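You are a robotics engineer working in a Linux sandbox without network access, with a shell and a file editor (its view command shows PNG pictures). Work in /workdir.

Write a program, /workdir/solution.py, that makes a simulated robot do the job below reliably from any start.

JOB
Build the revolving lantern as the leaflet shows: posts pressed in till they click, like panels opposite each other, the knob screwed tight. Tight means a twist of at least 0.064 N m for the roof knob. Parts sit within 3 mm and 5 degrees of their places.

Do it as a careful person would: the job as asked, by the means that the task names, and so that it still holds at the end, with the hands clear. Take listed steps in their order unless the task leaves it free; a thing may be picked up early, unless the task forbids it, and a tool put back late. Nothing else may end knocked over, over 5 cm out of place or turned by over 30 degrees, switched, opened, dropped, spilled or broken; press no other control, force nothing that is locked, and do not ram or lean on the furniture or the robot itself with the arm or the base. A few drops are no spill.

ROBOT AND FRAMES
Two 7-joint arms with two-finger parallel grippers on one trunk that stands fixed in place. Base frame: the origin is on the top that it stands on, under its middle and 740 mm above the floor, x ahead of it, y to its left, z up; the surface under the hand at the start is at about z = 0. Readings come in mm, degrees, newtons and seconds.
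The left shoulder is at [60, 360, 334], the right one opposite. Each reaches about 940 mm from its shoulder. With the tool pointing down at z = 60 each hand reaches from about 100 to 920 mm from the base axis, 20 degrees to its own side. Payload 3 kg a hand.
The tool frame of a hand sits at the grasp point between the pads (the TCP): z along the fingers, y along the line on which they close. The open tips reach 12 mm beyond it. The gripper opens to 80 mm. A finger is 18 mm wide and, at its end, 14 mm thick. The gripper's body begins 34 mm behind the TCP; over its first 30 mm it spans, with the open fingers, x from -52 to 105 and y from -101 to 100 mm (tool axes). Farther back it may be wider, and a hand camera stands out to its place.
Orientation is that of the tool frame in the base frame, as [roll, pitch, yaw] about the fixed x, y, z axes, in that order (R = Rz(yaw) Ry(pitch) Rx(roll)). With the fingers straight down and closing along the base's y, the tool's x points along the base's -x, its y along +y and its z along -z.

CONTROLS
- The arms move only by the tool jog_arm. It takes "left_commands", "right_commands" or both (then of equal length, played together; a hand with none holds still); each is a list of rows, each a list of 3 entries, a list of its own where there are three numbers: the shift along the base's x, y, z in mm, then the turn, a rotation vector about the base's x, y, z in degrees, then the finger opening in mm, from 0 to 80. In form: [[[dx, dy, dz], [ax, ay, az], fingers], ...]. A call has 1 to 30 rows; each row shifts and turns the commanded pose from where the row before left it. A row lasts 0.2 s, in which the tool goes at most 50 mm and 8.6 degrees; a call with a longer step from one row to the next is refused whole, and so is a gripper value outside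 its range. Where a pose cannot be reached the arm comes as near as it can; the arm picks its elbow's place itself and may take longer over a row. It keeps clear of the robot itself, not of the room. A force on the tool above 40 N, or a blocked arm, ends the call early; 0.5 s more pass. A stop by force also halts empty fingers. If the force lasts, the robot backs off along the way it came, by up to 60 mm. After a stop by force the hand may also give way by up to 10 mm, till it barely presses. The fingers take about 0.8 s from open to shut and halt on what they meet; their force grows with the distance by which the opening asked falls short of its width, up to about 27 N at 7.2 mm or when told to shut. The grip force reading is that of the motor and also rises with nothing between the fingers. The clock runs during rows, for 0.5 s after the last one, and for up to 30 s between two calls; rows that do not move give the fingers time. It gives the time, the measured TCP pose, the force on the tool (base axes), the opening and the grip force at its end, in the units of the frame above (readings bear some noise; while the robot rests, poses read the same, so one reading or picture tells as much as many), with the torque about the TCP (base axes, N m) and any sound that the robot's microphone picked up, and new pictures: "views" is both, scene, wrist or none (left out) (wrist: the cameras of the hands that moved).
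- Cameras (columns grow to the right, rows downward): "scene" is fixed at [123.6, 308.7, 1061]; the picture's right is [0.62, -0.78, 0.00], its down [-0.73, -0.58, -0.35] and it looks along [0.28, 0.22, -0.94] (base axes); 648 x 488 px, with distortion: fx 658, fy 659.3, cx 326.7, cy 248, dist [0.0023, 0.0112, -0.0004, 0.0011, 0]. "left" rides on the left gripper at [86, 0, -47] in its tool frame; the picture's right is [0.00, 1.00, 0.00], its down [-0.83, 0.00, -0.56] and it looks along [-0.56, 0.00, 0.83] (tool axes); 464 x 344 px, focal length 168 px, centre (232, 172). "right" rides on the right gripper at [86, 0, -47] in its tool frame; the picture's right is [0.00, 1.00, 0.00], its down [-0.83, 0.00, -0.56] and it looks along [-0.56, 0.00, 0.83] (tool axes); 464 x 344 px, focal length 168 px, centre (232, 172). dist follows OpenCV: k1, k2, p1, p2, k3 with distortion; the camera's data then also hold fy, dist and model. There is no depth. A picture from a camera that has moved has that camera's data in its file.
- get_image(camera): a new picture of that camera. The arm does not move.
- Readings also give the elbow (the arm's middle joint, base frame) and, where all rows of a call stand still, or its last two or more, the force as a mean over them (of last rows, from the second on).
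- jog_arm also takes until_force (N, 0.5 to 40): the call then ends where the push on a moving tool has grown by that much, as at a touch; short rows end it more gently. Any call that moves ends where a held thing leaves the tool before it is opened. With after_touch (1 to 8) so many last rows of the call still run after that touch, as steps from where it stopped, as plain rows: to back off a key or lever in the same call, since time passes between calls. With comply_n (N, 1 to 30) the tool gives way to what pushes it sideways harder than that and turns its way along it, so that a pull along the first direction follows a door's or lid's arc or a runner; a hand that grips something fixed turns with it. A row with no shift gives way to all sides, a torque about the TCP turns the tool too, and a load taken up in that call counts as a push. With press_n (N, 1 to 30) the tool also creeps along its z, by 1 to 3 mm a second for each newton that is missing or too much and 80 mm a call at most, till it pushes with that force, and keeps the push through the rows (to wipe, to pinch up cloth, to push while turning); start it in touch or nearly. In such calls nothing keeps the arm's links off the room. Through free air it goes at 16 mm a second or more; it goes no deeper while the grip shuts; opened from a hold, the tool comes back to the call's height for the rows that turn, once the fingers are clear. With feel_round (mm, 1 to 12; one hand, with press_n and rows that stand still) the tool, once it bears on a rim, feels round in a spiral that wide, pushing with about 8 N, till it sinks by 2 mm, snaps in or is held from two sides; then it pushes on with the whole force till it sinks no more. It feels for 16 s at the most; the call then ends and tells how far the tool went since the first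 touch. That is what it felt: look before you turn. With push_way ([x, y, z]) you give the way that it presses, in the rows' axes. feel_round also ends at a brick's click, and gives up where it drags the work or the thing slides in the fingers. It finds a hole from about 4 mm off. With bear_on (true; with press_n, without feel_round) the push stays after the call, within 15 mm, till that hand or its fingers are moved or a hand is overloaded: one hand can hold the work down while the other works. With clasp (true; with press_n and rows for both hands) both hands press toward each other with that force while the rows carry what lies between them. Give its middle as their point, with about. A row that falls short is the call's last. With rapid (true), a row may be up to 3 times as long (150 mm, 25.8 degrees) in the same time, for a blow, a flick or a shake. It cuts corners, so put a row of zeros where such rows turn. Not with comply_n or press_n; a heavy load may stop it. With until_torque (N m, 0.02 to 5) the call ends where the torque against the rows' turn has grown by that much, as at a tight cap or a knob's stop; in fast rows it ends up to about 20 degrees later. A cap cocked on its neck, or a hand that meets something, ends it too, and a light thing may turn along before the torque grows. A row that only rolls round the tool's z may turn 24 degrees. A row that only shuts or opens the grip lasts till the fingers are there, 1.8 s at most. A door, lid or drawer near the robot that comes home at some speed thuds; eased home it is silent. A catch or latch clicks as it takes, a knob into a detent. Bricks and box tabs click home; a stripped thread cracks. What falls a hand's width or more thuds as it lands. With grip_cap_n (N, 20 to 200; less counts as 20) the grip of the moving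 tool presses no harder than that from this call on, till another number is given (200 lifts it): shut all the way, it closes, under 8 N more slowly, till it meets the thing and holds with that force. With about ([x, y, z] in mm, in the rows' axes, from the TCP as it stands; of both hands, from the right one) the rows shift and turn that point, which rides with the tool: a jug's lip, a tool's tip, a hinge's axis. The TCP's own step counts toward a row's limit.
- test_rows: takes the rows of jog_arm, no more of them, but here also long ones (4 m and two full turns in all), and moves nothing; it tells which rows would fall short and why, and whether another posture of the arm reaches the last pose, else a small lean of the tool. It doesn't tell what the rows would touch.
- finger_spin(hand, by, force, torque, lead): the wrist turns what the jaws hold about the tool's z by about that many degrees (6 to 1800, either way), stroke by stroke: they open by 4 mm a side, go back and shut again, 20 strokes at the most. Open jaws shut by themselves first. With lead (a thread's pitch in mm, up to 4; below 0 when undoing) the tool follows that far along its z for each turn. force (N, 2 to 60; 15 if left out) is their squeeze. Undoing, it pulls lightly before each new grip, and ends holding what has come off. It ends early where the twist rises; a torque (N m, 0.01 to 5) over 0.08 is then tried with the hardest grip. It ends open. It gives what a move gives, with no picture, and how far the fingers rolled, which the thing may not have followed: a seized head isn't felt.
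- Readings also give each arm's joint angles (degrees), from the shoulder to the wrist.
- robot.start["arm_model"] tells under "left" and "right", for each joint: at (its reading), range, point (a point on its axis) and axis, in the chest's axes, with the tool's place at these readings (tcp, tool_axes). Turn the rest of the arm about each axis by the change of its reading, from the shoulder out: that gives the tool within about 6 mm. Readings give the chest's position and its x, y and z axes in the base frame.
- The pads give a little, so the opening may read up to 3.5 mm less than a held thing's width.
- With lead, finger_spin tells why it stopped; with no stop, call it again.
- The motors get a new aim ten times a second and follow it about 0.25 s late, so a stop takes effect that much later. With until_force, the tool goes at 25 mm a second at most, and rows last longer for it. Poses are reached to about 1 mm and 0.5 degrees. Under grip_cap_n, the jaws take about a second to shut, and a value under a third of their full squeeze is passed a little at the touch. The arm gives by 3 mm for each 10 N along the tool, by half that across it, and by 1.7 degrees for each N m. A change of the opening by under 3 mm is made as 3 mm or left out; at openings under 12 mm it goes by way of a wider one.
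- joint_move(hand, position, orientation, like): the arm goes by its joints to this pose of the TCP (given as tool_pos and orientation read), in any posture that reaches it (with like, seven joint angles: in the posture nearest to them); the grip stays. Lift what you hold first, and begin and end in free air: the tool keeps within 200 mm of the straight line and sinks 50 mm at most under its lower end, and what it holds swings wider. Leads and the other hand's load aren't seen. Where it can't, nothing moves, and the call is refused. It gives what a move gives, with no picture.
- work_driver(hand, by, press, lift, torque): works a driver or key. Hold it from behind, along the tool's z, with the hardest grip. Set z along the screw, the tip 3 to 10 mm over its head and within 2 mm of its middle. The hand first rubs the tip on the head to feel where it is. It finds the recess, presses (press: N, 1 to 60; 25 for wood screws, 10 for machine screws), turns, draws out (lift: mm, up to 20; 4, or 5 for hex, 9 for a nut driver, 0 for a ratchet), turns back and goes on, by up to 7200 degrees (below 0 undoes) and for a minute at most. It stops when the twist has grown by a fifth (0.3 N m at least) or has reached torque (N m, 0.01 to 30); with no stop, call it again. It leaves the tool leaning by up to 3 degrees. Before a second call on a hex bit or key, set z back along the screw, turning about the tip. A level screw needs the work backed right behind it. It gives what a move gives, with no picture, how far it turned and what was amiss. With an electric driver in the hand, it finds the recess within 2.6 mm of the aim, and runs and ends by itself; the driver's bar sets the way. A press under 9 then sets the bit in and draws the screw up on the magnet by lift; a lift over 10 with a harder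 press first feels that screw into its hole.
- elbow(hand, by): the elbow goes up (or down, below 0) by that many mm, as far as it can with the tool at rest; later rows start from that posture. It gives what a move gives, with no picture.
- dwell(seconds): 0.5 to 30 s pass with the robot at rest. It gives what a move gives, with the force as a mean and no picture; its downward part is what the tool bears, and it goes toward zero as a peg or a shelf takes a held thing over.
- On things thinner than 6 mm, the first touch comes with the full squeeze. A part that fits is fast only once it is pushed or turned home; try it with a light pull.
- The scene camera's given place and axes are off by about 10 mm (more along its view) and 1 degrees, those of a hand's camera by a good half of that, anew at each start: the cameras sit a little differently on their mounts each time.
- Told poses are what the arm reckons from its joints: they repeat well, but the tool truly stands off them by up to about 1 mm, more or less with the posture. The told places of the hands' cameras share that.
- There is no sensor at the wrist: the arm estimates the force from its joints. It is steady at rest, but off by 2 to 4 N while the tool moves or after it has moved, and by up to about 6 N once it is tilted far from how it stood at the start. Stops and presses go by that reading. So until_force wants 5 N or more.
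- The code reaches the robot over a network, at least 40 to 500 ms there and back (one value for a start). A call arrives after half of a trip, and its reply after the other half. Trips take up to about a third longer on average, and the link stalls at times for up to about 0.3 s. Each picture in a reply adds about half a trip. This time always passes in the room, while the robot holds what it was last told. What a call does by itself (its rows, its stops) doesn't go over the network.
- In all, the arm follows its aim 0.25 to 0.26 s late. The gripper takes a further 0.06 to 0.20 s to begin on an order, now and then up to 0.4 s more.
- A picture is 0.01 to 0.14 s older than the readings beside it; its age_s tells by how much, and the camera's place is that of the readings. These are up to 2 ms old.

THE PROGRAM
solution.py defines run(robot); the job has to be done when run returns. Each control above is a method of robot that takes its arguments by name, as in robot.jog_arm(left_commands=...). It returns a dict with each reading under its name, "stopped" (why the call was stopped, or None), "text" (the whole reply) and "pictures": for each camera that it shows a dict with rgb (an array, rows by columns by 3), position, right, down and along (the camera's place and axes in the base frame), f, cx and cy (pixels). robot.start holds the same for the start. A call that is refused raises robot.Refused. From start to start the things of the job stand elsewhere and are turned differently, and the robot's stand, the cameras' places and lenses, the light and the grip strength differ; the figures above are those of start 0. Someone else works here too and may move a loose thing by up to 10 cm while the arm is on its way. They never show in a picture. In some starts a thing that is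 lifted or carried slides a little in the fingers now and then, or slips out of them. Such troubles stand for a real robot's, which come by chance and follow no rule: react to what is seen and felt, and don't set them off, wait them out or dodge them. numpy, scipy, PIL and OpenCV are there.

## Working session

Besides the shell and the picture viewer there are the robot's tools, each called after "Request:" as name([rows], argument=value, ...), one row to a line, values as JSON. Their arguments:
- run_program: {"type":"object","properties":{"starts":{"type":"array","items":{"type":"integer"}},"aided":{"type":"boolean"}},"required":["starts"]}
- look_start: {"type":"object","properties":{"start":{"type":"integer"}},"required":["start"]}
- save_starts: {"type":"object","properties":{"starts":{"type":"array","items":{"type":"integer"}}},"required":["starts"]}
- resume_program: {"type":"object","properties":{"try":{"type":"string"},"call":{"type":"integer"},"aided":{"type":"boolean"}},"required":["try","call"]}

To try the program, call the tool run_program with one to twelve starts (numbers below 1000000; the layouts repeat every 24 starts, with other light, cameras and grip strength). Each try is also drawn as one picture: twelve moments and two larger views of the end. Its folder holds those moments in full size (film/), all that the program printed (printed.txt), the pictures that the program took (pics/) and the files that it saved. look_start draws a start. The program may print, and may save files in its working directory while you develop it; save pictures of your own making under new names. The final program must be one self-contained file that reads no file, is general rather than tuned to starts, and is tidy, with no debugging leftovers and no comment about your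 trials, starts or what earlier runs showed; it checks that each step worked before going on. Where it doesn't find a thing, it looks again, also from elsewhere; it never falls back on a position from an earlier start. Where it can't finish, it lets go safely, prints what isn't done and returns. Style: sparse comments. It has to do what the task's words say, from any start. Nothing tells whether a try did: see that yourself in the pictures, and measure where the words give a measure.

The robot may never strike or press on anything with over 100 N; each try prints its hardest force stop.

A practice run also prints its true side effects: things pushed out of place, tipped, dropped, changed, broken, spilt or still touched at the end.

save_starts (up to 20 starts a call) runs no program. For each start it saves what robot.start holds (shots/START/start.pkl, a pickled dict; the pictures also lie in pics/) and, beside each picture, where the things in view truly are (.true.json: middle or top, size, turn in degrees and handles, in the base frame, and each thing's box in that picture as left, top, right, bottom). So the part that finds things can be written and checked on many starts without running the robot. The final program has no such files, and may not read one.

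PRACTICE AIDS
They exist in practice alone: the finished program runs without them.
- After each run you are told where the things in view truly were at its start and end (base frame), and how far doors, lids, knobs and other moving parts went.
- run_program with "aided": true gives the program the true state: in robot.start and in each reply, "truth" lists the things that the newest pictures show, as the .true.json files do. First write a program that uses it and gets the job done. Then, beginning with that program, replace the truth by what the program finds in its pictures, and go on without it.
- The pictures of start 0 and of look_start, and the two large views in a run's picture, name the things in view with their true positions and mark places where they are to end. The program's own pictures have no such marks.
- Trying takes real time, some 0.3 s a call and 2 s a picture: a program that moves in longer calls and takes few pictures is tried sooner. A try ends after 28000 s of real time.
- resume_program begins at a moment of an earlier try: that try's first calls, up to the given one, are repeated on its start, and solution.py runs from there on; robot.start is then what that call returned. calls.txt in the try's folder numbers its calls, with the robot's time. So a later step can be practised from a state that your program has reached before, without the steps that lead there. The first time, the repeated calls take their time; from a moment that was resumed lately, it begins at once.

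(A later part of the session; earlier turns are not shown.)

```bash
cd /workdir; cat src/g_handle.py
```

```text
# ---------------------------------------------------------------- handling

class Load:
    """A thing in the fingers, with its frame in the tool's."""

    def __init__(self, arm, thing, held, slant):
        self.arm, self.thing, self.gap = arm, thing, arm.gap
        self.held = self.origin = held
        self.source, self.slant = thing.frame, slant
        width = GRIPS[thing.grip][1]
        self.least = width - 3.7 if thing.grip == "drum" else max(1.2, min(self.gap - 2.5, 0.7 * self.gap, width - 4))

    @property
    def frame(self):
        return self.arm.tool @ self.held


class Setback(Failed):
    """Something went wrong that another try may mend."""


class Blocked(Setback):
    pass


class Lost(Setback):
    def __init__(self, thing, how):
        super().__init__("the %s %s" % (thing.kind, how))


# Grasp points in the part's frame (the surest first), its width there, the opening to come with, the hand's tilts,
# and the yaws at which the part looks alike.
ROUND, SQUARE = np.arange(0, 360, 10), np.arange(0, 360, 90)
GRIPS = {"lamp": ([(0, 0, 21), (0, 0, 21)], 36, 52, (0, -12, 12, -18, -25, -34, -42, -47), ROUND),
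         "spindle": ([(0, 0, 76), (0, 0, 102.5)], 6, 26, (0, -12, 12, -24, -34, -44), ROUND),
         "drum": ([(0, 0, 39)], 56, 76, (0, -12, 12), ROUND),
         "post": ([(0, 0, 108), (0, 0, 114)], 18, 36, (0, -10, 10, -20, -35), SQUARE),
         "panel": ([(0, 0, 91), (0, 0, 101)], 3, 18, (0, -10, 10, -20), (0, 180)),
         "frame": ([(0, 54, 12.3)], 28, 48, (0, -10, 10, -20, -32), SQUARE),
         "roof": ([(0, 0, 55.5)], 22, 42, (0, -10, 10, -20), SQUARE),
         "knob": ([(0, 0, 13)], 26, 44, (0,), ROUND),
         "tip": ([(0, 0, 71)], 4, 22, (0, -10, 10), ROUND)}


def tip_depth(tilt):
    return 12 * np.cos(np.radians(tilt)) + 9 * abs(np.sin(np.radians(tilt)))


def grasps(thing):
    """Tool poses in the part's frame, each with its price."""
    kind = thing.grip
    points, _, _, tilts, _ = GRIPS[kind]
    yaws = {"frame": (0, 180), "roof": (0, 15, -15, 30, -30)}.get(kind, (0,))
    for (rank, point), tilt, yaw in itertools.product(enumerate(points), tilts, yaws):
        shift = np.zeros(3)
        if kind in ("lamp", "frame", "roof", "tip") or (kind == "spindle" and rank):
            shift[[0, 2]] = -(10 - 9 * rank if kind == "lamp" else 6) * np.sin(np.radians(tilt)), tip_depth(tilt) - 12
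        if not thing.fallen:
            yield pose(point + turn((0, 0, yaw)) @ shift, downward(yaw, tilt)), 3 * rank + abs(tilt) / 12 + abs(wrap(yaw, 180)) / 30
    if thing.fallen:
        lean = lean_of(thing.frame)
        for z, tilt in itertools.product((112, 100) if kind == "post" else (74, 64), (45, 50, 35, 20, 0, -20)):
            aside = max(least_height(tilt - lean) - apply(thing.frame, (0, 0, z))[2], 0)
            if aside < 11.5:
                yield pose((-aside, 0, z), downward(0, tilt)), abs(tilt) / 12 + aside / 4


def raised(tool, rise, slant):
    """The pose `rise` further up a way that starts straight and then leans by `slant`."""
    return moved(tool, rise * UP + np.clip(rise - 18, 0, 90) * slant)


class Handler:
    def __init__(self, robot):
        self.robot = robot
        self.arms = [Arm(robot, hand) for hand in HANDS]
        self.things, self.base, self.active, self.load = [], None, None, None
        self.clutter = np.zeros(GRID.shape[:2], np.float32)
        self.shunned, self.hindered, self.doubts, self.caution = [], [], [], 0.0
        self.body = (robot_shape([arm.shoulder for arm in self.arms]), np.eye(4))

    def note(self, *words, **data):
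        pass

    def space(self, *without):
        return Space(height_map([(t.shape, t.frame) for t in self.things if t not in without]), self.clutter)

    def around(self, position, *without, radius=260):
        return [self.body] + [(t.shape, t.frame) for t in self.things
                              if t not in without and np.linalg.norm(t.place[:2] - position[:2]) < radius]

    def polar(self, arm, bearing, radius, z, tilt=0.0):
        return pose(arm.shoulder * (1, 1, 0) + turn((0, 0, bearing)) @ (radius, 0, z), downward(bearing, tilt))

    def travel(self, arm, goal, height=260.0, look=False):
        route = self.way(arm, goal, height)
        if route is None:
            height = max(height, 300) + 60
            arm.go(moved(arm.tool, max(height - arm.tool[2, 3], 1) * UP))
            self.note("JOINT MOVE", arm.refusal, arm=arm)
            arm.swing(moved(goal, max(height - goal[2, 3], 0) * UP))
        else:
            arm.go(*route[:-1])
        self.check_load()
        if arm.reading["stopped"]:
            self.note("BUMP", arm=arm)
            self.caution += 40
            raise Blocked("the %s hand met something on its way" % arm.hand)
        arm.raise_elbow()
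        self.settle(arm, goal, look)

    def way(self, arm, goal, height, start=(), onward=()):
        """A route through `start` to the goal that clears all things and that the arm can follow, also `onward`."""
        here, load = start[-1] if start else arm.tool, self.load
        space = self.space(*[load.thing] if load else [])
        carried = load.thing.points(load.held) if load and load.arm is arm else NOTHING
        routes = []
        for detour, reach in ((0, 2000), (0, 520), (90, 2000), (180, 2000)):
            def across(z):
                side = moved(here, (detour, 0, max(min(z, 300) - here[2, 3], 0)))
                return [moved(side, (-detour, 0, 0)), side] * (detour > 0) + arm.arc(side if detour else here, goal, z, reach)

            z = height + self.caution
            z = max(z, space.headroom(across(z), arm.opening, carried))
            routes.append((z + 25 * (reach < 2000) + 2 * detour, across(z) + [goal]))
        for _, route in sorted(routes, key=lambda entry: entry[0]):
            if arm.reaches(list(start) + route + list(onward)):
                return route
        return None

    def settle(self, arm, goal, look=False, **options):
        for _ in range(3):
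            arm.go(goal, step=35, rest=1, look=look, **options)
            self.check_load()
            if apart(arm.tool, goal) < 3 and not arm.reading["stopped"]:
                return
            if arm.reading["stopped"]:
                break
        self.note("short", arm=arm)
        raise Blocked("the %s hand could not get to %s" % (arm.hand, goal[:3, 3].round()))

    def park(self, arm):
        self.travel(arm, self.polar(arm, 155 if arm.hand == "left" else -60, 480, 360, -30), 360)

    def use(self, arm):
        if self.active not in (None, arm):
            self.park(self.active)
        self.active = arm

    def rate(self, arm, tools, gap, space, top, carried=None):
        """The prices of coming down to the tool poses from the height `top`, a row for each way, and the ways' slants."""
        tools = np.array(tools)
        own, cost = arm.strain(tools), np.full(len(tools), 80.0)
        if (own < 20).any():
            cost[own < 20] = space.cost(arm, tools[own < 20], gap)
        bearing, radius = self.arms[0].bearing(tools[:, :3, 3])
        prices, slants = np.full((4, len(tools)), 99.0), np.zeros((4, len(tools), 3))
        for row, side in enumerate((None, 0, 65, -65)):
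            which = np.flatnonzero((cost < 50) & (side is None or (radius < 290) & (carried is not None)))
            if not len(which):
                break
            if row:
                angle = np.radians(bearing + side)
                slants[row] = 0.9 * np.column_stack([np.cos(angle), np.sin(angle), 0 * angle])
            rises = (18, 45, 75, 108, 200) if row else (45, 100, 200)
            way = np.array([raised(tools[k], np.clip(top - tools[k, 2, 3], 0, rise), slants[row, k])
                            for rise in rises for k in which])
            strain = np.maximum(own[which], arm.strain(way).reshape(len(rises), -1).max(0))
            passing = space.cost(arm, way, gap, carried).reshape(len(rises), -1).max(0) + 0.8 if row else 0
            prices[row, which] = strain + 60 * (strain >= 20) + np.maximum(cost[which], passing) + 0.8 * (row > 0)
        return prices, slants

    def pick(self, options, test):
        """What `test` gives for the cheapest option (price, arm, tool, slant, ...) that passes it."""
        def mark(arm, tool, slant):
            return np.concatenate([[arm.shoulder[1]], 1.6 * tool[:3, :3].ravel(), tool[:3, 3] / 60, slant])

        options = [option for option in options if option[0] < 56]
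        marks = np.reshape([mark(*option[1:4]) for option in options], (-1, 16))
        prices = np.array([option[0] for option in options])
        for entry in self.shunned:
            prices += 15 * np.exp(-0.5 * ((marks - mark(*entry)) ** 2).sum(1))
        for _ in range(min(len(options), 90)):
            k = prices.argmin()
            result = test(*options[k][1:])
            self.note("==" if result else "  no", options[k][1].hand, float(options[k][0]), "tilt %.0f yaw %.0f" % (180 - lean_of(options[k][2]), yaw_of(options[k][2])),
                      options[k][3][:2], "" if result else options[k][1].refusal[22:])
            if result:
                return result
            prices += 3 * np.exp(-((marks - marks[k]) ** 2).sum(1))
            prices[k] = np.inf
        return None

    def refit(self, thing, views, shift=3.0, reaches=(6, 4, 2, 2), frame=None):
        """The share of the thing's edges that the views show near where it was, and its frame there."""
        frame = thing.frame if frame is None else frame
        x, share, layout = refine(thing.kind, frame, views, self.around(frame[:3, 3], thing), shift, reaches)
        self.note("refit", thing.kind, x, share, entries=layout(x))
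        return share, layout(x)[0][3]

    def refit_leaning(self, thing, views):
        """Like refit, for the spindle or the drum in its place, which may have tipped to the wall of the lamp's hole."""
        upright = self.base.frame @ thing.seat
        others = self.around(thing.place, thing, *[t for t in self.things if t.kind == "spindle"])

        def layout(x):
            frame = swayed(upright, x, (0, 0, 29 - thing.seat[2, 3]))
            return [(view, view.camera, thing.shape, frame, others) for view in views]

        starts = [np.zeros(6)] + [np.append(np.zeros(3), turn((0, 0, yaw)) @ (3.5, 0, 0)) for yaw in range(0, 360, 30)]
        x, share, _ = max((fit(layout, (0.5, 0.5, 0.5, 3, 3, 0.1), (3, 2, 2), start) for start in starts), key=lambda entry: entry[1])
        self.note("leaning", thing.kind, x, share, entries=layout(x))
        return share, layout(x)[0][3]

    def refit_lantern(self, views, shift=2.0, reaches=(5, 3, 2, 2)):
        held = [self.load.thing] if self.load else []
        parts = [self.base] + [t for t in self.things if t.seat is not None and t not in held
                               and t.kind in ("post", "panel", "frame", "roof")]
        others = self.around(self.base.place, *parts, *held) + [(t.shape, self.load.frame) for t in held]
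        hiders = [others + [(t.shape, t.frame) for t in parts if t is not part] for part in parts]

        def layout(x):
            frame = swayed(self.base.frame, x)
            return [(view, view.camera, part.shape, frame if part is self.base else frame @ part.seat, hider)
                    for view in views for part, hider in zip(parts, hiders)]

        x, share, doubt = fit(layout, (shift, shift, 0.5, 0.05, 0.05, shift), reaches)
        self.note("lantern", x, share, entries=layout(x))
        return share, swayed(self.base.frame, x)

    def place_lantern(self, frame):
        self.base.frame = flat(*frame[:3, 3], yaw_of(frame))
        for part in self.things:
            if part.seat is not None:
                part.frame = self.base.frame @ part.seat

    def refit_held(self, load, view):
        """Measures how the thing lies in the fingers, where it may have slid."""
        thing, panel = load.thing, load.thing.kind == "panel"
        others = self.around(view.tool[:3, 3], thing)
        spin = 2.0 if thing.kind == "roof" else 0.4
        swing = 0.3 if thing.kind in SLIM else 0.8
        down = -view.tool[2, :3] * (1, 0, 1)

        def attempt(slide, pitch, give):
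            origin = nudge([*(slide * down), 0, pitch, 0]) @ load.origin
            spread = (0.2, 0.3, give, swing, 0.2, spin) if panel else (0.7 * give, 0.3, 0.7 * give, swing, give, spin)
            x, share, level = fit(lambda x: [(view, view.camera, thing.shape, view.tool @ nudge(x) @ origin, others)],
                                  spread, (4, 3, 2, 2))
            held = nudge(x) @ origin
            if panel:
                level = 0.012 * support(held, 1) + share
            return share + level, share, held

        def support(held, end):
            return np.interp(view.project(apply(view.tool @ held, ends[end]))[1], *supports[end])

        if panel:
            ends, supports = panel_ends(view, load.origin)
        worth, share, held = attempt(0, 0, 1)
        best = max((attempt(slide, pitch, 2) for slide in (0, 3, 6, 10, 14, 18, -4) for pitch in ((0,) if panel else (0, -5, 5))),
                   key=lambda entry: entry[0])
        self.note("held", thing.kind, share, worth, best[0], entries=[(view, view.camera, thing.shape, view.tool @ held, others)])
        if best[0] > worth + 0.17 and best[1] > FAIR[thing.kind] - 0.12:
            _, share, held = best
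            self.note("SLID", (held @ inverse(load.origin))[:3, 3], turn_of(held @ inverse(load.origin)))
            load.origin = held
        if panel:
            pitch = max(np.arange(-9, 9, 0.2), key=lambda p: support(nudge([0, 0, 0, 0, p, 0]) @ held, 0) - 0.5 * abs(p))
            held = nudge([0, 0, 0, 0, np.sign(pitch) * max(abs(pitch) - 0.3, 0), 0]) @ held
            self.note("  pitch", pitch)
        if share > FAIR[thing.kind] - 0.15:
            load.held = held
        self.check(load)

    def plan(self, thing, seats):
        """Ways to take the thing, each with the ways to bring it to one of the frames `seats`."""
        _, width, opening, _, alike = GRIPS[thing.grip]
        space, plans = self.space(thing), []
        for arm, (grasp, price) in itertools.product(self.arms, grasps(thing)):
            holds = [flat(yaw=yaw) @ grasp for yaw in alike]
            top = 170 + grasp[2, 3]
            tools = thing.frame @ np.array(holds)
            take, slants = self.rate(arm, tools, opening, space, top, thing.points(inverse(grasp)))
            take += 25 * np.abs(tools[:, 2, 1]) * thing.fallen
            if take.min() > 56:
                continue
            give = self.rate(arm, [seat @ hold for seat in seats for hold in holds], width + 12, space, top)[0][0]
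            goals = [seats[j // len(holds)] @ holds[j % len(holds)] for j in np.argsort(give)[:6] if give[j] < 56]
            price += give.min() + 0.2 * (arm is not self.active) + 15 * self.hindered.count((arm, thing))
            plans += [(price + take[row, i], arm, tools[i], slants[row, i], top, goals)
                      for row, i in np.argwhere(take < 56)]
        return plans

    def feasible(self, arm, grasp, slant, top, goals):
        """Asks the robot whether it reaches all the way down to the grasp and on to one of the goals."""
        self.use(arm)
        way = [raised(grasp, rise, slant) for rise in (max(top - grasp[2, 3], 130), 108, 55, 18)]
        there = self.way(arm, way[0], 200, onward=way[1:] + [grasp] + way[::-1])
        for goal in goals if there else []:
            if self.way(arm, goal, top, there):
                return arm, grasp, slant, top, goal
        return None

    def choose(self, thing, seats):
        plan = self.pick(self.plan(thing, seats), self.feasible)
        if plan is None:
            raise Failed("no way to bring the %s to its place" % thing.kind)
        return plan

    def seize(self, arm, thing, grasp, slant, top, opening=None):
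        """Comes down on the thing with some looks at it and grips it."""
        arm.opening = float(opening or GRIPS[thing.grip][2])
        views, planned, hold = [], thing.frame, inverse(thing.frame) @ grasp
        above = raised(grasp, max(top - grasp[2, 3], 130), slant)
        for side in (70, -70) * (thing.kind in SLIM and not thing.fallen):
            aside = moved(above, side * above[:3, 1])
            if not views and arm.strain([aside])[0] < 10 and self.way(arm, aside, 200):
                self.travel(arm, aside, 200, look=True)
                views.append(arm.view())
        self.travel(arm, above, 200)
        try:
            for rise, reaches in ((108, (8, 5, 3, 2)), (55, (5, 3, 2, 2))):
                self.settle(arm, raised(thing.frame @ hold, rise, slant), look=True, **({"until_force": 12} if rise < 100 else {}))
                views.append(arm.view())
                share, frame = self.refit(thing, views, reaches=reaches) if thing.seat is None else self.refit_leaning(thing, views)
                if share < FAIR[thing.kind] - 0.15 or apart(frame, planned) > 12:
                    raise Lost(thing, "is not where it was")
                thing.frame = frame
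            grasp = thing.frame @ hold
            arm.go(raised(grasp, 18, slant), grasp, step=9, rest=1, until_force=9)
            self.note("down", (inverse(grasp) @ arm.tool)[:3, 3], arm=arm)
            if apart(arm.tool, grasp) > 4.5:
                raise Blocked("the %s hand was stopped over the %s" % (arm.hand, thing.kind))
        except Failed as trouble:
            if isinstance(trouble, Blocked):
                self.shunned.append((arm, grasp, slant))
            self.withdraw(arm, thing.frame @ hold, slant)
            raise Lost(thing, "could not be reached: %s" % trouble)
        held = inverse(arm.tool) @ thing.frame
        arm.grip(GRIPS["drum"][1] - 5 if thing.grip == "drum" else 0)
        self.note("shut", arm=arm)
        held[1, 3] -= apply(held, hold[:3, 3])[1]
        self.load = Load(arm, thing, held, slant)
        return self.load

    def withdraw(self, arm, grasp, slant):
        rises = [rise for rise in (18, 108, 170) if rise > arm.tool[2, 3] - grasp[2, 3]]
        arm.go(arm.tool, *[raised(grasp, rise, slant) for rise in rises], step=30)

    def take(self, arm, thing, grasp, slant, top, opening=None):
        """Grips the thing and lifts the hand to the height `top`."""
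        load, grasp = self.seize(arm, thing, grasp, slant, top, opening), arm.tool
        try:
            self.check_load()
            arm.go(raised(grasp, 18, slant), raised(grasp, 26, slant), step=6)
            self.check_load()
            arm.go(raised(grasp, 108, slant), raised(grasp, max(top - grasp[2, 3], 109), slant), step=30)
            self.check_load()
        except Lost:
            arm.opening = float(opening or GRIPS[thing.grip][2])
            self.withdraw(arm, grasp, slant)
            raise
        return load

    def check_load(self):
        load = self.load
        if load and load.arm.gap < load.least:
            self.load = None
            self.note("LOST", load.thing.kind, arm=load.arm)
            load.thing.frame = flat(*load.frame[:2, 3])
            raise Lost(load.thing, "is not in the fingers")

    def release(self, rise=60.0):
        load, self.load = self.load, None
        arm, load.thing.frame = load.arm, load.frame
        arm.grip(load.gap + (10 if load.thing.kind == "panel" else 14))
        arm.go(moved(arm.tool, rise * UP), step=15, look=True)

    def put_back(self, load):
        """Sets the held thing down where it was taken from."""
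        arm, goal = load.arm, load.source @ inverse(load.held)
        arm.go(moved(arm.tool, max(250 - arm.tool[2, 3], 1) * UP), step=15)
        self.travel(arm, raised(goal, 130, load.slant), max(goal[2, 3] + 170, 250))
        arm.go(raised(goal, 108, load.slant), raised(goal, 18, load.slant), moved(goal, -UP), step=8, until_force=7)
        self.load, load.thing.frame = None, load.frame
        arm.grip(load.gap + 14)
        self.withdraw(arm, goal, load.slant)

    def back_off(self):
        """Sets down what is held, in its old place if that can be done, and lifts the hand clear."""
        arm = self.active
        try:
            if self.load:
                self.put_back(self.load)
        except Failed:
            if self.load:
                arm.go(moved(arm.tool, (15 - arm.tool[2, 3]) * UP), step=8, until_force=6)
                self.release()
        arm.go(moved(arm.tool, max(240 - arm.tool[2, 3], 1) * UP), step=25, until_force=15)
```

```bash
cd /workdir; cat src/g_look.py src/g_right.py
```

```text
# ---------------------------------------------------------------- looking around

# Hand, bearing and distance from its shoulder of the looks over the table; those after the fifth are spares.
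OVERLOOKS = (("right", 45, 430), ("right", 72, 560), ("left", -38, 420), ("left", 15, 400), ("left", 62, 400),
             ("left", 35, 520), ("left", -10, 540), ("left", -60, 540), ("left", -75, 380), ("right", 20, 430))


class Finder(Handler):
    def overlook(self, hand, bearing, radius):
        arm = self.arms[HANDS.index(hand)]
        self.use(arm)
        arm.opening = 0.0
        self.travel(arm, self.polar(arm, bearing, radius, 310, -28), 310, look=True)
        return arm.view()

    def look_at(self, arm, target, sides, distances, tilt):
        """Views of the target from about those sides and distances, as far as the arm gets there."""
        space, views = self.space(*[self.load.thing] if self.load else []), []
        options = list(itertools.product((0, -20, 20, -40, 40), (0, -12, -24, 12, -36), distances))
        for side in sides:
            tools = []
            for offset, tip, distance in options:
                axes = downward(arm.bearing(target)[0] + arm.sense * (side + offset), tip)
                tools.append(pose(target - axes @ (distance * MOUNT_AXES[:, 2] + MOUNT), axes))
            price = self.rate(arm, tools, arm.opening, space, 300)[0][0]
            price += np.abs(np.subtract(options, (0, tilt, distances[0]))) @ (1 / 40, 1 / 30, 1 / 50)
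            for k in np.argsort(price)[:25]:
                height = max(240, min(arm.tool[2, 3], 300))
                if price[k] < 20 and self.way(arm, tools[k], height, onward=[moved(tools[k], 100 * UP)]):
                    self.travel(arm, tools[k], height, look=True)
                    views.append(arm.view())
                    break
        return views

    def calibrate(self, arm):
        """Finds how the hand camera sits on its mount, from three close looks at the base, and gives those."""
        base = self.base
        self.use(arm)
        for _ in range(3):
            arm.opening = 80.0
            views = self.look_at(arm, apply(base.frame, (0, 0, BASE_TOP)), (-80, 30, 140), (165, 200, 240), -6)
            others = self.around(base.place, base)

            def layout(x):
                frame = swayed(base.frame, np.array([x[6], x[7], 0, 0, 0, x[8]]))
                return [(view, view.told @ nudge(x[:6]), base.shape, frame, others) for view in views]

            x, share, _ = fit(layout, (8, 8, 8, 1, 1, 1, 8, 8, 4), (20, 14, 10, 6, 4, 2, 2))
            self.note("lens", arm.hand, x, share, entries=layout(x))
            if share > 0.7 and len(views) > 1:
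                arm.lens, base.frame = x[:6], layout(x)[0][3]
                return views
            self.find(base, 0)
        raise Failed("the %s camera could not be set by the base" % arm.hand)

    def take_stock(self, views):
        """Finds all parts and the room between them; false if one is missing."""
        survey, things = Survey(views, [self.body]), []
        table = survey.table()
        for kind in ("base", "frame", "roof", "rack", "stand", "drum", "lamp", "knob"):
            thing = Thing(kind)
            contents = [Thing(part, None, colour, thing, slot) for part, slot, colour in CONTENTS.get(kind, [])]
            thing.frame = survey.locate(kind, table > 0, contents, fallen=kind == "knob")
            self.note("stock", kind, np.round(survey.last[:2], 2).tolist())
            if thing.frame is None:
                return False
            for part in contents:
                part.frame = thing.frame @ part.slot
            if kind == "stand":
                contents.sort(key=lambda panel: survey.yellowness(panel.frame, [(t.shape, t.frame) for t in contents if t is not panel]))
                for panel, colour in zip(contents, ("red", "red", "yellow", "yellow")):
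                    panel.colour = colour
            for part in [thing] + contents:
                survey.cover(part.shape, part.frame)
                things.append(part)
        self.things, self.base, self.table, self.clutter = things, things[0], table > 0, survey.clutter(table)
        return True

    def survey(self):
        for arm in self.arms:
            arm.opening = 0.0
            arm.go(moved(arm.tool, max(360 - arm.tool[2, 3], 1) * UP))
        self.active, views = self.arms[0], []
        for spot in OVERLOOKS:
            views.append(self.overlook(*spot))
            if len(views) >= 5 and self.take_stock(views):
                break
        else:
            raise Failed("not all parts of the kit are to be seen")
        for arm in sorted(self.arms, key=lambda arm: arm is not self.active):
            self.calibrate(arm)
        for view in views:
            view.camera = view.told @ nudge(self.arms[HANDS.index(view.hand)].lens)
        base = self.base.frame
        self.note("survey", entries=[(v, v.camera, self.base.shape, self.base.frame, []) for v in views])
        self.take_stock(views)
        self.base.frame = base

    def search_holder(self, thing, views, region, least):
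        """Finds the rack or stand again, and gives the thing's frame if it is in its slot."""
        holder = thing.holder
        contents = [t for t in self.things if t.holder is holder and t is not thing]
        survey = Survey(views, self.around(thing.place, thing, holder, *contents, radius=2000))
        frame = survey.locate(holder.kind, region, contents, 0.3)
        self.note("search", holder.kind, np.round(survey.last[:3], 2).tolist(), None if frame is None else frame[:3, 3])
        if frame is not None and (contents or apart(frame, holder.frame) < 20):
            half = flat(yaw=180 * (abs(wrap(yaw_of(frame) - yaw_of(holder.frame))) > 90))
            holder.frame = frame @ half if apart(frame, holder.frame) < 20 else frame
            for part in contents:
                part.frame = holder.frame @ part.slot
        share, frame = self.refit(thing, views, frame=holder.frame @ thing.slot)
        return frame if share > least else None

    def search(self, thing, views, region, least):
        """Sets the thing's frame if the views show it in the region."""
        frame = self.search_holder(thing, views, region, max(least, 0.5)) if thing.holder else None
        if frame is None and thing.place[2] > 3 and not thing.fallen:
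            share, frame = self.refit(thing, views)
            frame = frame if share > FAIR[thing.kind] else None
        if frame is None and thing.kind != "panel":
            unknown = [thing] + [t for t in self.things if thing is self.base and t.seat is not None]
            unknown += [self.load.thing] if self.load else []
            survey = Survey(views, self.around(thing.place, *unknown, radius=2000), self.load)
            frame = survey.locate(thing.kind, region, least=least, fallen=thing.kind in FALLEN)
            self.note("search", thing.kind, np.round(survey.last[:4], 2).tolist(), None if frame is None else frame[:3, 3],
                      entries=[(v, v.camera, thing.shape, thing.frame if frame is None else frame, survey.known) for v in views])
        if frame is None:
            return False
        if thing is self.base:
            self.place_lantern(frame @ flat(yaw=90 * round(wrap(yaw_of(thing.frame) - yaw_of(frame)) / 90)))
        else:
            thing.frame = frame
        return True

    def search_near(self, thing, least):
        target, views = apply(thing.frame, (0, 0, MIDDLE.get(thing.kind, 0))) * (1, 1, 0) + 20 * UP, []
        for arm in [self.load.arm] if self.load else sorted(self.arms, key=lambda arm: arm is not self.active):
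            if len(views) < 2:
                self.use(arm)
                arm.opening = arm.opening if self.load else 80.0
                views += self.look_at(arm, target, (-70, 30, 130), (330, 370) if self.load else (235, 280, 330), -6 if thing.kind == "lamp" else -18)
        near = np.linalg.norm(GRID - target[:2], axis=2) < 220
        return bool(views) and self.search(thing, views, self.table & near, least)

    def find(self, thing, least=0.55):
        """Looks for a thing that has got away: round its last place, and then all over the table."""
        if self.search_near(thing, least):
            return
        if not self.load:
            views = [self.overlook(*spot) for spot in OVERLOOKS[:5]]
            if self.search(thing, views, self.table, 0.0) and self.search_near(thing, least):
                return
        raise Failed("the %s is not to be found" % thing.kind)


# ---------------------------------------------------------------- things that lie on their side or their head

FACINGS = np.arange(0, 360, 15)


def turning_ways(thing):
    """The hand's yaw from the thing's heading, its tilts for taking and for setting down, the grip's place along
    the thing, and a price. Equal tilts only carry the thing elsewhere."""
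    lean = lean_of(thing.frame)
    if thing.kind in SLIM:
        return [(yaw, tilt, tilt + sign * 5 * round((lean - 90) / 5), along, abs(along) / 15)
                for yaw, sign in ((0, 1), (180, -1)) for tilt in (0, -24, 20, -40) for along in (0, 15, -25, 40)]
    wanted = 78 if lean > 135 or thing.kind == "drum" else 62
    tips = [(first, second, 0, 0.3 * abs(second - first - wanted))
            for first in (-34, -40, -46) for second in (22, 29, 36) if abs(second - first - wanted) < 8]
    ways = [(yaw, *tip) for yaw in (FACINGS if lean > 135 else [0]) for tip in tips]
    ways += [(180, second, first, 0, price) for first, second, _, price in tips]
    for yaw, tilt in itertools.product(FACINGS, (0, -24, -36, -46)):
        crosswise = abs(wrap(yaw, 180)) > 29 and lean < 135
        ways.append((yaw, tilt, tilt, 5 * (crosswise and thing.kind == "knob"),
                     (abs(wrap(yaw, 90)) / 6 + 2 * crosswise) * (lean < 135)))
    return ways


class Righter(Finder):
    def clearance(self, *without):
        """For each cell of the table, the distance to the nearest thing or edge."""
        heights = height_map([(t.shape, t.frame) for t in self.things if t not in without])
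        free = (np.maximum(heights, self.clutter) < 4) & self.table & (GRID[..., 0] > 70)
        for arm in self.arms:
            free &= arm.bearing(GRID)[1] > 100
        return cv2.distanceTransform(free.astype(np.uint8), cv2.DIST_L2, 5) * CELL

    def open_spots(self, free):
        radii = np.array([arm.bearing(GRID)[1] for arm in self.arms])
        worth, spots = np.minimum(free, 140) - 0.3 * np.maximum(np.abs(radii - 480) - 90, 0).min(0) - 0.5 * np.maximum(280 - radii[0], 0), []
        while len(spots) < 8 and worth.max() > 40:
            spots.append(GRID.reshape(-1, 2)[worth.argmax()])
            worth[np.linalg.norm(GRID - spots[-1], axis=2) < 70] = 0
        return np.reshape(spots, (-1, 2))

    def turnings(self, thing, toll):
        """Plans to take a fallen thing and set it down in the open: turned towards upright, or, for
        the price `toll`, only carried to where it can be turned next."""
        space, free = self.space(thing), self.clearance(thing)
        spots, ways, slim = self.open_spots(free), turning_ways(thing), thing.kind in SLIM
        middle, points = apply(thing.frame, (0, 0, MIDDLE[thing.kind])), thing.points(thing.frame)
        heading, inverted = np.degrees(np.arctan2(thing.frame[1, 2], thing.frame[0, 2])), lean_of(thing.frame) > 135
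        forward = np.array([turn((0, 0, facing))[:2, 0] for facing in FACINGS])
        opening = min(GRIPS[thing.kind][2] + 8, 80)

        @functools.cache
        def prices(arm, tilt, ahead=0.0):
            z = max(least_height(tilt), 30 * (thing.kind == "drum"))
            tools = [pose((*spot + ahead * way, z), downward(facing, tilt)) for spot in spots for facing, way in zip(FACINGS, forward)]
            return self.rate(arm, tools, opening, space, 190)[0][0].reshape(len(spots), -1)

        grasps = []
        for yaw, first, _, along, _ in ways:
            axes = downward(heading + yaw, first)
            centre = middle + along * thing.frame[:3, 2]
            centre += min(((points - centre) @ axes[:, 2]).min() + 30, 0) * axes[:, 2] * (not slim)
            grasps.append(pose((*centre[:2], max(centre[2], least_height(first))), axes))
        room = free[cells(spots[:, None, None] + forward[:, None] * np.linspace(-70, 70, 7)[:, None] * slim)].min(2)
        onward = np.min([prices(arm, -44, 40.0 * slim) for arm in self.arms], 0) + 99 * (room < 25) if len(spots) else None
        plans = []
        for arm in self.arms if len(spots) else []:
            take, slants = self.rate(arm, grasps, opening, space, 190, NOTHING)
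            for k in np.flatnonzero(take.min(0) < 40):
                (yaw, first, second, _, price), local = ways[k], apply(inverse(grasps[k]), np.vstack([middle, points]))
                if np.abs(local[:, 1]).max() > 33:
                    continue
                carried = slim or first == second
                give = prices(arm, second) + 0.02 * np.maximum(110 - free[cells(spots)], 0)[:, None]
                if carried and inverted:
                    give = give + onward.min(1, keepdims=True)
                elif carried or inverted:
                    give = give + np.roll(onward, yaw // 15 if carried else 12 * (first > second), 1)
                low = 0.5 - (local @ downward(0, second)[2]).min()
                goals = []
                for i, j in zip(*np.unravel_index(np.argsort(give, None)[:4], give.shape)):
                    axes = downward(FACINGS[j], second)
                    goals.append(pose((*spots[i] - (axes @ local[0])[:2], max(low, least_height(second))), axes))
                price += toll * carried + give.min() + 0.5 * max(least_height(second) - low, 0)
                plans += [(take[row, k] + price, arm, grasps[k], slants[row, k], 190, goals) for row in range(len(take))]
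        return plans

    def set_right(self, thing, seats):
        """Turns a fallen thing upright; a post or the spindle need only lie where a tilted hand can take it."""
        toll = 16
        for _ in range(7):
            if not thing.fallen or thing.kind in SLIM and min([plan[0] for plan in self.plan(thing, seats)], default=99) < 22:
                return
            plan = self.pick(self.turnings(thing, toll), self.feasible)
            if plan is None:
                break
            arm, grasp, slant, top, goal = plan
            toll = 16 if abs(lean_of(goal) - lean_of(grasp)) > 3 else toll + 10
            width = 2 * np.abs(thing.points(inverse(grasp) @ thing.frame)[:, 1]).max()
            self.note("== stand", 180 - lean_of(goal), goal[:3, 3], width)
            self.take(arm, thing, grasp, slant, top, min(width + 19, 80))
            self.travel(arm, moved(goal, 25 * UP), top)
            arm.go(moved(goal, -UP), step=6, until_force=6)
            self.note("set", arm=arm)
            self.release()
            self.find(thing)
        if thing.kind not in SLIM:
            raise Failed("the %s could not be stood up" % thing.kind)
```

```bash
cd /workdir; cat src/h_build.py dev/dlib.py dev/e9.py; cat mk tmp/s.sh tmp/n.sh tmp/e.sh
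```

```text
# ---------------------------------------------------------------- building

# Height over its seat from which a part can strike, how far short of the seat it counts as in, and the push to send it home.
FITS = {"lamp": (8, 4, 8), "spindle": (16, 6, 0), "drum": (67, 6, 0), "post": (13, 6, 0), "panel": (110, 18, 6),
        "frame": (14, 3, 10), "roof": (10, 3, 10), "knob": (11, 9, 0)}
LEAD, TIGHT = 1.0, 0.064


class Builder(Righter):
    def loose(self, kind, colour=None):
        return [t for t in self.things if t.kind == kind and t.seat is None and colour in (None, t.colour)]

    def fitted(self, kind):
        return [t for t in self.things if t.kind == kind and t.seat is not None]

    def aim(self, load):
        view = load.arm.view()
        self.refit_held(load, view)
        share, frame = self.refit_lantern([view])
        if share < 0.65:
            share, frame = max((share, frame), self.refit_lantern([view], 8.0, (16, 10, 6, 3, 2)), key=lambda entry: entry[0])
        if share < 0.55:
            start = load.arm.tool
            load.arm.go(moved(start, max(260 - start[2, 3], 1) * UP), step=15)
            self.find(self.base)
            raise Blocked("the lantern has moved")
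        self.place_lantern(frame)

    def lower(self, load, seat, offset):
        """Brings the held part down on its seat; gives how far above it the part has stopped."""
        arm, entry = load.arm, FITS[load.thing.kind][0]

        def goal(height):
            return moved(self.base.frame @ seat, height * UP + offset) @ inverse(load.held)

        self.aim(load)
        for look, height in enumerate((entry + 14, entry + 6, entry + 8, entry + 8, entry + 8)):
            self.settle(arm, goal(height), look=True, until_force=10)
            self.aim(load)
            off = inverse(moved(self.base.frame @ seat, height * UP + offset)) @ load.frame
            self.note("off", off[:3, 3], turn_of(off))
            if look and np.linalg.norm(off[:2, 3]) < 1.8 and np.linalg.norm(turn_of(off)) < 1.5:
                break
        arm.go(goal(entry + 3), goal(-6), step=5, until_force=7)
        self.note("in", load.frame[2, 3], arm=arm)
        self.check_load()
        return load.frame[2, 3] - seat[2, 3]

    def press(self, arm, force):
        """Pushes down with that force and eases off again."""
        arm.jog(arm.rest_rows(8), press_n=force, push_way=[0, 0, -1])
        self.note("press", self.load.frame[2, 3], arm=arm)
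        heard = arm.heard
        arm.go(moved(arm.tool, 0.36 * force * UP), step=4, rest=1)
        self.note("eased", self.load.frame[2, 3], arm=arm)
        return heard or arm.heard

    def insert(self, load, seat):
        arm, kind = load.arm, load.thing.kind
        entry, within, push = FITS[kind]
        for attempt, offset in enumerate(((0, 0), (0, 0), (2, 0), (-2, 0), (0, 1.5), (0, -1.5), (4, 0), (-4, 0))):
            offset = unit(arm.tool[:3, :2].T * (1, 1, 0)).T @ offset
            if kind == "drum" and attempt:
                offset = offset / 2 + self.spindle_tip(arm) - apply(self.base.frame @ seat, (0, 0, 66)) * (1, 1, 0)
            left = self.lower(load, seat, offset)
            clicked = arm.heard
            if left < within:
                break
            self.note("MISS", kind, left)
            arm.go(moved(arm.tool, (max(entry - left, 0) + 18) * UP), step=6, look=True)
            self.check_load()
        else:
            raise Blocked("the %s does not go into its place" % kind)
        if push:
            self.press(arm, push)
        if kind == "post" and not (clicked or any(self.press(arm, force) for force in (16, 24, 30, 30))):
            self.doubts.append("a post was not heard to click")

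    def spindle_tip(self, arm):
        """Moves the drum out of the camera's way to see where the spindle points."""
        start = arm.tool
        arm.go(moved(start, -55 * start[:3, 0] * (1, 1, 0)), step=20, rest=1, look=True)
        self.check_load()
        frame = self.refit_leaning(self.fitted("spindle")[0], [arm.view()])[1]
        arm.go(start, step=20, rest=1, look=True)
        return apply(frame, (0, 0, 104)) * (1, 1, 0)

    def deliver(self, load, seats, top):
        """Carries the held part to the best of the seats and puts it in; gives the seat's number and the part's frame there."""
        arm, kind = load.arm, load.thing.kind
        turned = [(index, seat @ flat(yaw=yaw)) for index, seat in enumerate(seats) for yaw in GRIPS[kind][4]]

        def test(arm, tool, slant, index, seat):
            return self.way(arm, moved(tool, -4 * UP), top) and (tool, index, seat)

        for _ in range(3):
            tools = [self.base.frame @ seat @ inverse(load.held) for _, seat in turned]
            prices = self.rate(arm, tools, load.gap + 14, self.space(load.thing), top)[0][0]
            choice = self.pick([(price, arm, tool, np.zeros(3), *entry) for price, tool, entry in zip(prices, tools, turned)], test)
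            if not choice:
                break
            tool, index, seat = choice
            try:
                self.travel(arm, moved(tool, (FITS[kind][0] + 55) * UP), top, look=True)
                self.insert(load, seat)
                return index, seat
            except Blocked as setback:
                self.note("Blocked:", setback)
                self.shunned.append((arm, tool, np.zeros(3)))
                arm.go(moved(arm.tool, max(top - arm.tool[2, 3], 20) * UP), step=20)
        self.hindered.append((arm, load.thing))
        self.put_back(load)
        raise Lost(load.thing, "could not be brought to its place")

    def install(self, kind, seats, colour=None):
        """Puts a part of that kind on one of the seats, given in the base's frame, and tells on which."""
        last = None
        for _ in range(8):
            try:
                if last:
                    self.find(last)
                thing = min(self.loose(kind, colour), key=lambda part: part.fallen)
                if thing.fallen and thing is not last:
                    self.find(thing)
                last = thing
                places = [self.base.frame @ seat for seat in seats]
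                self.set_right(thing, places)
                arm, grasp, slant, top, _ = self.choose(thing, places)
                load = self.take(arm, thing, grasp, slant, top)
                index, seat = self.deliver(load, seats, top)
                if kind == "post" and not self.fitted("post"):
                    self.make_room(load)
                if kind == "knob":
                    self.screw(load, seat)
                else:
                    self.release()
                self.truth(arm, thing.kind, "base", near=self.base.place)
                self.confirm(arm, thing, seat)
                return index
            except Setback as setback:
                self.note("Setback:", setback)
                self.back_off()
        raise Failed("the %s could not be fitted" % kind)

    def confirm(self, arm, thing, seat):
        """Counts the part as fitted if the camera shows it in its seat, if need be from other sides."""
        left, views = thing.frame, [arm.view()]
        for again in (False, True):
            if again:
                arm.opening = 80.0
                views = self.look_at(arm, apply(left, (0, 0, 20)), (-50, 70), (200, 240, 280), -12) or views
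            thing.seat, thing.frame = seat, self.base.frame @ seat
            share, frame = self.refit_lantern(views)
            self.place_lantern(frame if share > 0.55 else self.base.frame)
            leaning = thing.kind in ("spindle", "drum")
            share, frame = self.refit_leaning(thing, views) if leaning else self.refit(thing, views, 1.0)
            off = inverse(thing.frame) @ frame
            self.note("seat", thing.kind, share, off[:3, 3], turn_of(off))
            if share > FAIR[thing.kind] - 0.05 and (leaning or np.linalg.norm(off[:3, 3]) < 3 and lean_of(off) < 4):
                if thing.kind in ("lamp", "roof"):
                    thing.seat = inverse(self.base.frame) @ frame
                    self.place_lantern(self.base.frame)
                thing.holder, thing.grip = None, "tip" if thing.kind == "drum" else thing.kind
                return
        thing.seat, thing.frame = None, left
        raise Lost(thing, "does not sit right")

    def straighten(self, thing):
        """Sets the spindle, or the drum with it, upright where it has tipped in the lamp's hole."""
        views = [self.active.view()]
        for _ in range(6):
            upright = self.base.frame @ thing.seat
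            share, frame = self.refit_leaning(thing, views)
            self.truth(self.active, thing.kind, "base", near=self.base.place)
            try:
                if share < FAIR[thing.kind] - 0.05:
                    self.active.opening = 80.0
                    views = self.look_at(self.active, apply(upright, (0, 0, 55)), (-30, 60), (170, 200, 240), -26) or views
                elif lean_of(frame) < 2:
                    return
                else:
                    thing.frame = frame
                    arm, grasp, slant, top, _ = self.choose(thing, [upright])
                    load = self.seize(arm, thing, grasp, slant, top)
                    arm.go(upright @ inverse(load.held), step=2, swing=1, rest=2)
                    self.release()
                    views = [arm.view()]
            except Setback as setback:
                self.note("Setback:", setback)
                self.back_off()
                views = [self.active.view()]
            share, frame = self.refit_lantern(views)
            self.place_lantern(frame if share > 0.55 else self.base.frame)
        self.doubts.append("the %s may not stand upright" % thing.kind)

    def make_room(self, load):
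        """Slides the lantern by its first post away from the left shoulder, where no hand could finish it."""
        arm, place = load.arm, self.base.place[:2]
        if self.arms[0].bearing(place)[1] > 335:
            return
        free = self.clearance(self.base, *[t for t in self.things if t.seat is not None], load.thing)
        tall = cv2.distanceTransform((self.clutter < 90).astype(np.uint8), cv2.DIST_L2, 5) * CELL
        spots = GRID[free > 106]
        way = place + np.linspace(0.25, 1, 8)[:, None, None] * (spots - place)
        spots = spots[free[cells(way)].min(0) > min(102, free[cells(place)] - 3)]
        if not len(spots):
            return
        worth = (np.minimum(self.arms[0].bearing(spots)[1], 390) - 0.25 * np.linalg.norm(spots - place, axis=1)
                 + np.minimum(tall[cells(spots)], 150))
        start = arm.tool
        arm.go(moved(start, np.append(spots[worth.argmax()] - place, 0)), step=8, rest=1, until_force=16)
        self.note("dragged", spots[worth.argmax()], arm=arm)
        self.place_lantern(arm.tool @ inverse(start) @ self.base.frame)

    def spin(self, arm, by, torque):
        """Turns the knob along its thread; gives how far, and whether it stopped at that torque."""
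        reading = arm.call("finger_spin", hand=arm.hand, by=by, force=15, torque=torque, lead=np.sign(by) * LEAD)
        arm.opening = float(GRIPS["knob"][2])
        self.note("spin", arm=arm)
        return abs(reading["fingers rolled"]), "torque" in (reading["stopped"] or "")

    def screw(self, load, seat):
        """Runs the knob down until it is seen on the roof and a second, harder try turns it no further."""
        arm, knob, self.load = load.arm, load.thing, None
        for _ in range(8):
            stopped = self.spin(arm, 1800, TIGHT * 1.5)[1]
            turned, tight = self.spin(arm, 60, TIGHT * 2) if stopped else (0, False)
            view, home = arm.view(), self.base.frame @ seat
            share, knob.frame = max((self.refit(knob, [view], 1.5, (3, 2, 2), moved(home, z * UP)) for z in range(0, 8)),
                                    key=lambda entry: entry[0])
            self.note("knob", share, knob.place - home[:3, 3])
            self.truth(arm, "knob", near=self.base.place)
            if share < FAIR["knob"] - 0.2 or tight and turned < 20:
                break
        cocked = tight and share > FAIR["knob"] and knob.place[2] - home[2, 3] > 3.5
        if cocked:
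            self.spin(arm, -1800, TIGHT * 3)
        arm.grip(GRIPS["knob"][2])
        arm.go(moved(arm.tool, 50 * UP), step=15, look=True)
        if cocked or not tight:
            raise Lost(knob, "is not tight on the roof")

    def build(self):
        self.install("lamp", [flat(z=14)])
        axis = flat(*self.fitted("lamp")[0].seat[:2, 3])
        self.install("spindle", [axis @ flat(z=20)])
        self.straighten(*self.fitted("spindle"))
        self.install("drum", [axis @ flat(z=58)])
        sockets = [flat(*corner, 9) for corner in CORNERS]
        while sockets:
            sockets.pop(self.install("post", sockets))
        self.straighten(*self.fitted("drum"))
        sides = [flat(yaw=yaw) @ flat(0, SOCKET, BASE_TOP) for yaw in SQUARE]
        first = self.install("panel", sides, "red")
        self.install("panel", [sides[first - 2]], "red")
        sides = [sides[first - 1], sides[first - 3]]
        while sides:
            sides.pop(self.install("panel", sides, "yellow"))
        self.install("frame", [flat(z=132)])
        self.straighten(*self.fitted("drum"))
        self.install("roof", [flat(z=136)])
        self.install("knob", [self.fitted("roof")[0].seat @ flat(z=61)])
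import pickle, traceback, time
np.set_printoptions(precision=2, suppress=True, linewidth=190)
NAMES={'lantern base':'base','round lamp':'lamp','brass spindle':'spindle','picture drum':'drum','top frame':'frame','lantern roof':'roof','grooved post':'post','roof knob':'knob','red lantern panel':'panel','yellow lantern panel':'panel'}
class Logged:
    LOG=[]; VIEWS=[]; TEXT=[]
    def note(self,*words,arm=None,entries=None,**data):
        s=' '.join(('%.2f'%w if isinstance(w,float) else str(w)) for w in words)
        if arm is not None:
            r=arm.reading; extra=[l for l in r['text'].split('\n') if l.strip() and not l.startswith(('clock','left_','right_','chest','left joints','right joints','stops so'))]
            s+=' %s t%.0f %s F%s M%s gap %.1f/%.0f %s'%(arm.hand[0],r['clock'],arm.tool[:3,3].round(1),arm.force,r[arm.hand+'_moment'],arm.gap,r[arm.hand+'_grasp_force'],' | '.join(extra)[:260])
        if entries is not None:
            names={id(v):k for k,v in SHAPES.items()}; E=[]
            for e in entries:
                if not any(e[0] is v for v in self.VIEWS): self.VIEWS.append(e[0])
                E.append(([e[0] is v for v in self.VIEWS].index(True),e[1],names.get(id(e[2])),e[3],[(names.get(id(a)),b) for a,b in e[4]]))
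            s='#%d '%len(self.LOG)+s; self.LOG.append(E)
        self.TEXT.append(s); open('notes.txt','a').write(s+'\n')
    def dump(self):
        V=[dict(v.__dict__,rgb=v.rgb.astype(np.uint8),fingers=None) for v in self.VIEWS]
        pickle.dump((V,self.LOG),open('log.pkl','wb'))
    def truth(self,arm,*kinds,near=None):
        for t in arm.reading.get('truth',[]):
            if NAMES.get(t['name']) in kinds and (near is None or np.hypot(*(np.array(t['centre'][:2])-near[:2]))<110): self.note('    truth',t['name'],t['centre'],t['yaw'],t['tilt'],t['foot_top_z'])
    def check(self,load):
        h={'lamp':12,'spindle':52,'drum':29,'post':68.5,'panel':54,'frame':5.5,'roof':36,'knob':18}[load.thing.kind]; c=apply(load.frame,(0,0,h))
        for t in load.arm.reading.get('truth',[]):
            if NAMES.get(t['name'])==load.thing.kind and np.linalg.norm(c-t['centre'])<30: self.note('    err',load.thing.kind,((t['centre']-c)@load.arm.tool[:3,:3]).round(1),'tilt',t['tilt'],'%.1f'%lean_of(load.frame))
    def from_truth(self,tr):
        T=[]
        for t in tr:
            k=NAMES.get(t['name']); c=t['centre']
            if not k:
                if 'leaflet' in t['name']:
                    loc=apply(inverse(flat(c[0],c[1],0,t['yaw'])),lift(GRID,0)); m=(abs(loc[...,0])<210)&(abs(loc[...,1])<97)
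                    self.clutter[m]=np.maximum(self.clutter[m],np.minimum((loc[...,1][m]+97)*1.9,265))
                elif 'hold' not in t['name']:
                    loc=apply(inverse(flat(c[0],c[1],0,t['yaw'])),lift(GRID,0)); m=(abs(loc[...,0])<t['size'][0]/2+2)&(abs(loc[...,1])<t['size'][1]/2+2)
                    self.clutter[m]=np.maximum(self.clutter[m],t['foot_top_z'][1])
                continue
            F=flat(c[0],c[1],t['foot_top_z'][0],t['yaw'])
            if k=='knob': F=flat(c[0],c[1],13,t['yaw'])@pose((0,0,0),turn((0,90,0)))@pose((0,0,-18))
            T.append(Thing(k,F,t['name'].split()[0] if k=='panel' else None))
        P=sorted([t for t in T if t.kind=='post'],key=lambda t:t.place[0]); T.append(Thing('rack',flat(*P[1].place[:2],0,yaw_of(P[1].frame)+90)))
        P=[t for t in T if t.kind=='panel']; T.append(Thing('stand',flat(*np.mean([p.place[:2] for p in P],0),0,yaw_of(P[0].frame))))
        self.things=T; self.base=[t for t in T if t.kind=='base'][0]
        self.table=(GRID[...,1]<max(t.place[1] for t in T)+70)&(GRID[...,0]<700)
    def compare(self):
        for t in self.robot.start.get('truth',[]):
            k=NAMES.get(t['name']); C=[u for u in self.things if u.kind==k and (u.colour or '') in t['name']]
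            if C:
                d=min(np.hypot(*(apply(u.frame,(0,0,18))-t['centre'])[:2]) for u in C)
                if d>4: self.note('    OFF',t['name'],'%.0f'%d)
        pickle.dump(self.robot.start.get('truth',[]),open('truth.pkl','wb'))
class Dev(Logged,Builder):
    def find(self,thing,least=0.55):
        try: super().find(thing,least)
        finally:
            self.truth(self.active,thing.kind,near=thing.place)
            self.note('found',thing.kind,apply(thing.frame,(0,0,{'lamp':12,'spindle':52,'drum':29,'post':68.5,'knob':18}.get(thing.kind,0))),lean_of(thing.frame))
def run(robot):
    d=Dev(robot)
    try: d.survey(); d.compare(); d.build(); d.note('DONE')
    except Exception: d.note('EXC',traceback.format_exc()[-900:])
    d.note('doubts',d.doubts); d.dump()
#!/bin/bash
cat src/[a-h]_*.py dev/dlib.py dev/$1.py > solution.py && python3 -m pyflakes solution.py 2>/dev/null | head; python3 -m py_compile solution.py
#!/bin/bash
for r in runs/$1*/; do echo "== $r $(grep -c '^shut' $r/notes.txt) grips; $(grep -c SLID $r/notes.txt) slid"; sed 's/ M\[[^]]*\]//; s/; the commanded pose.*//; s/  */ /g' $r/notes.txt | grep -E "^(LOST|Setback|Blocked|BUMP|MISS|JOINT|short|DONE|doubts|found|knob|FORCED|.*Failed:|.*Error| OFF)" | cut -c1-${2:-150}; done
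#!/bin/bash
# usage: n.sh run [pattern]
sed 's/stopped in row \([0-9]*\) ([a-z]* hand): the force on the tool changed by as much as was asked; the commanded.*/TOUCH\1/; s/ M\[[^]]*\]//; s/; the commanded pose.*//; s/  */ /g' runs/$1*/notes.txt | grep -E "${2:-.}" | cut -c1-${3:-170}
#!/bin/bash
# mean abs in-hand error by kind
cat $(for r in "$@"; do ls runs/$r*/notes.txt; done) | grep " err " | tr -d '[]' | awk '{k=$2; n[k]++; for(i=3;i<=5;i++){s[k,i]+=$i; a=$i<0?-$i:$i; if(a>m[k,i])m[k,i]=a}} END{for(k in n) printf "%s n%d mean %.1f %.1f %.1f max %.1f %.1f %.1f\n",k,n[k],s[k,3]/n[k],s[k,4]/n[k],s[k,5]/n[k],m[k,3],m[k,4],m[k,5]}'
```

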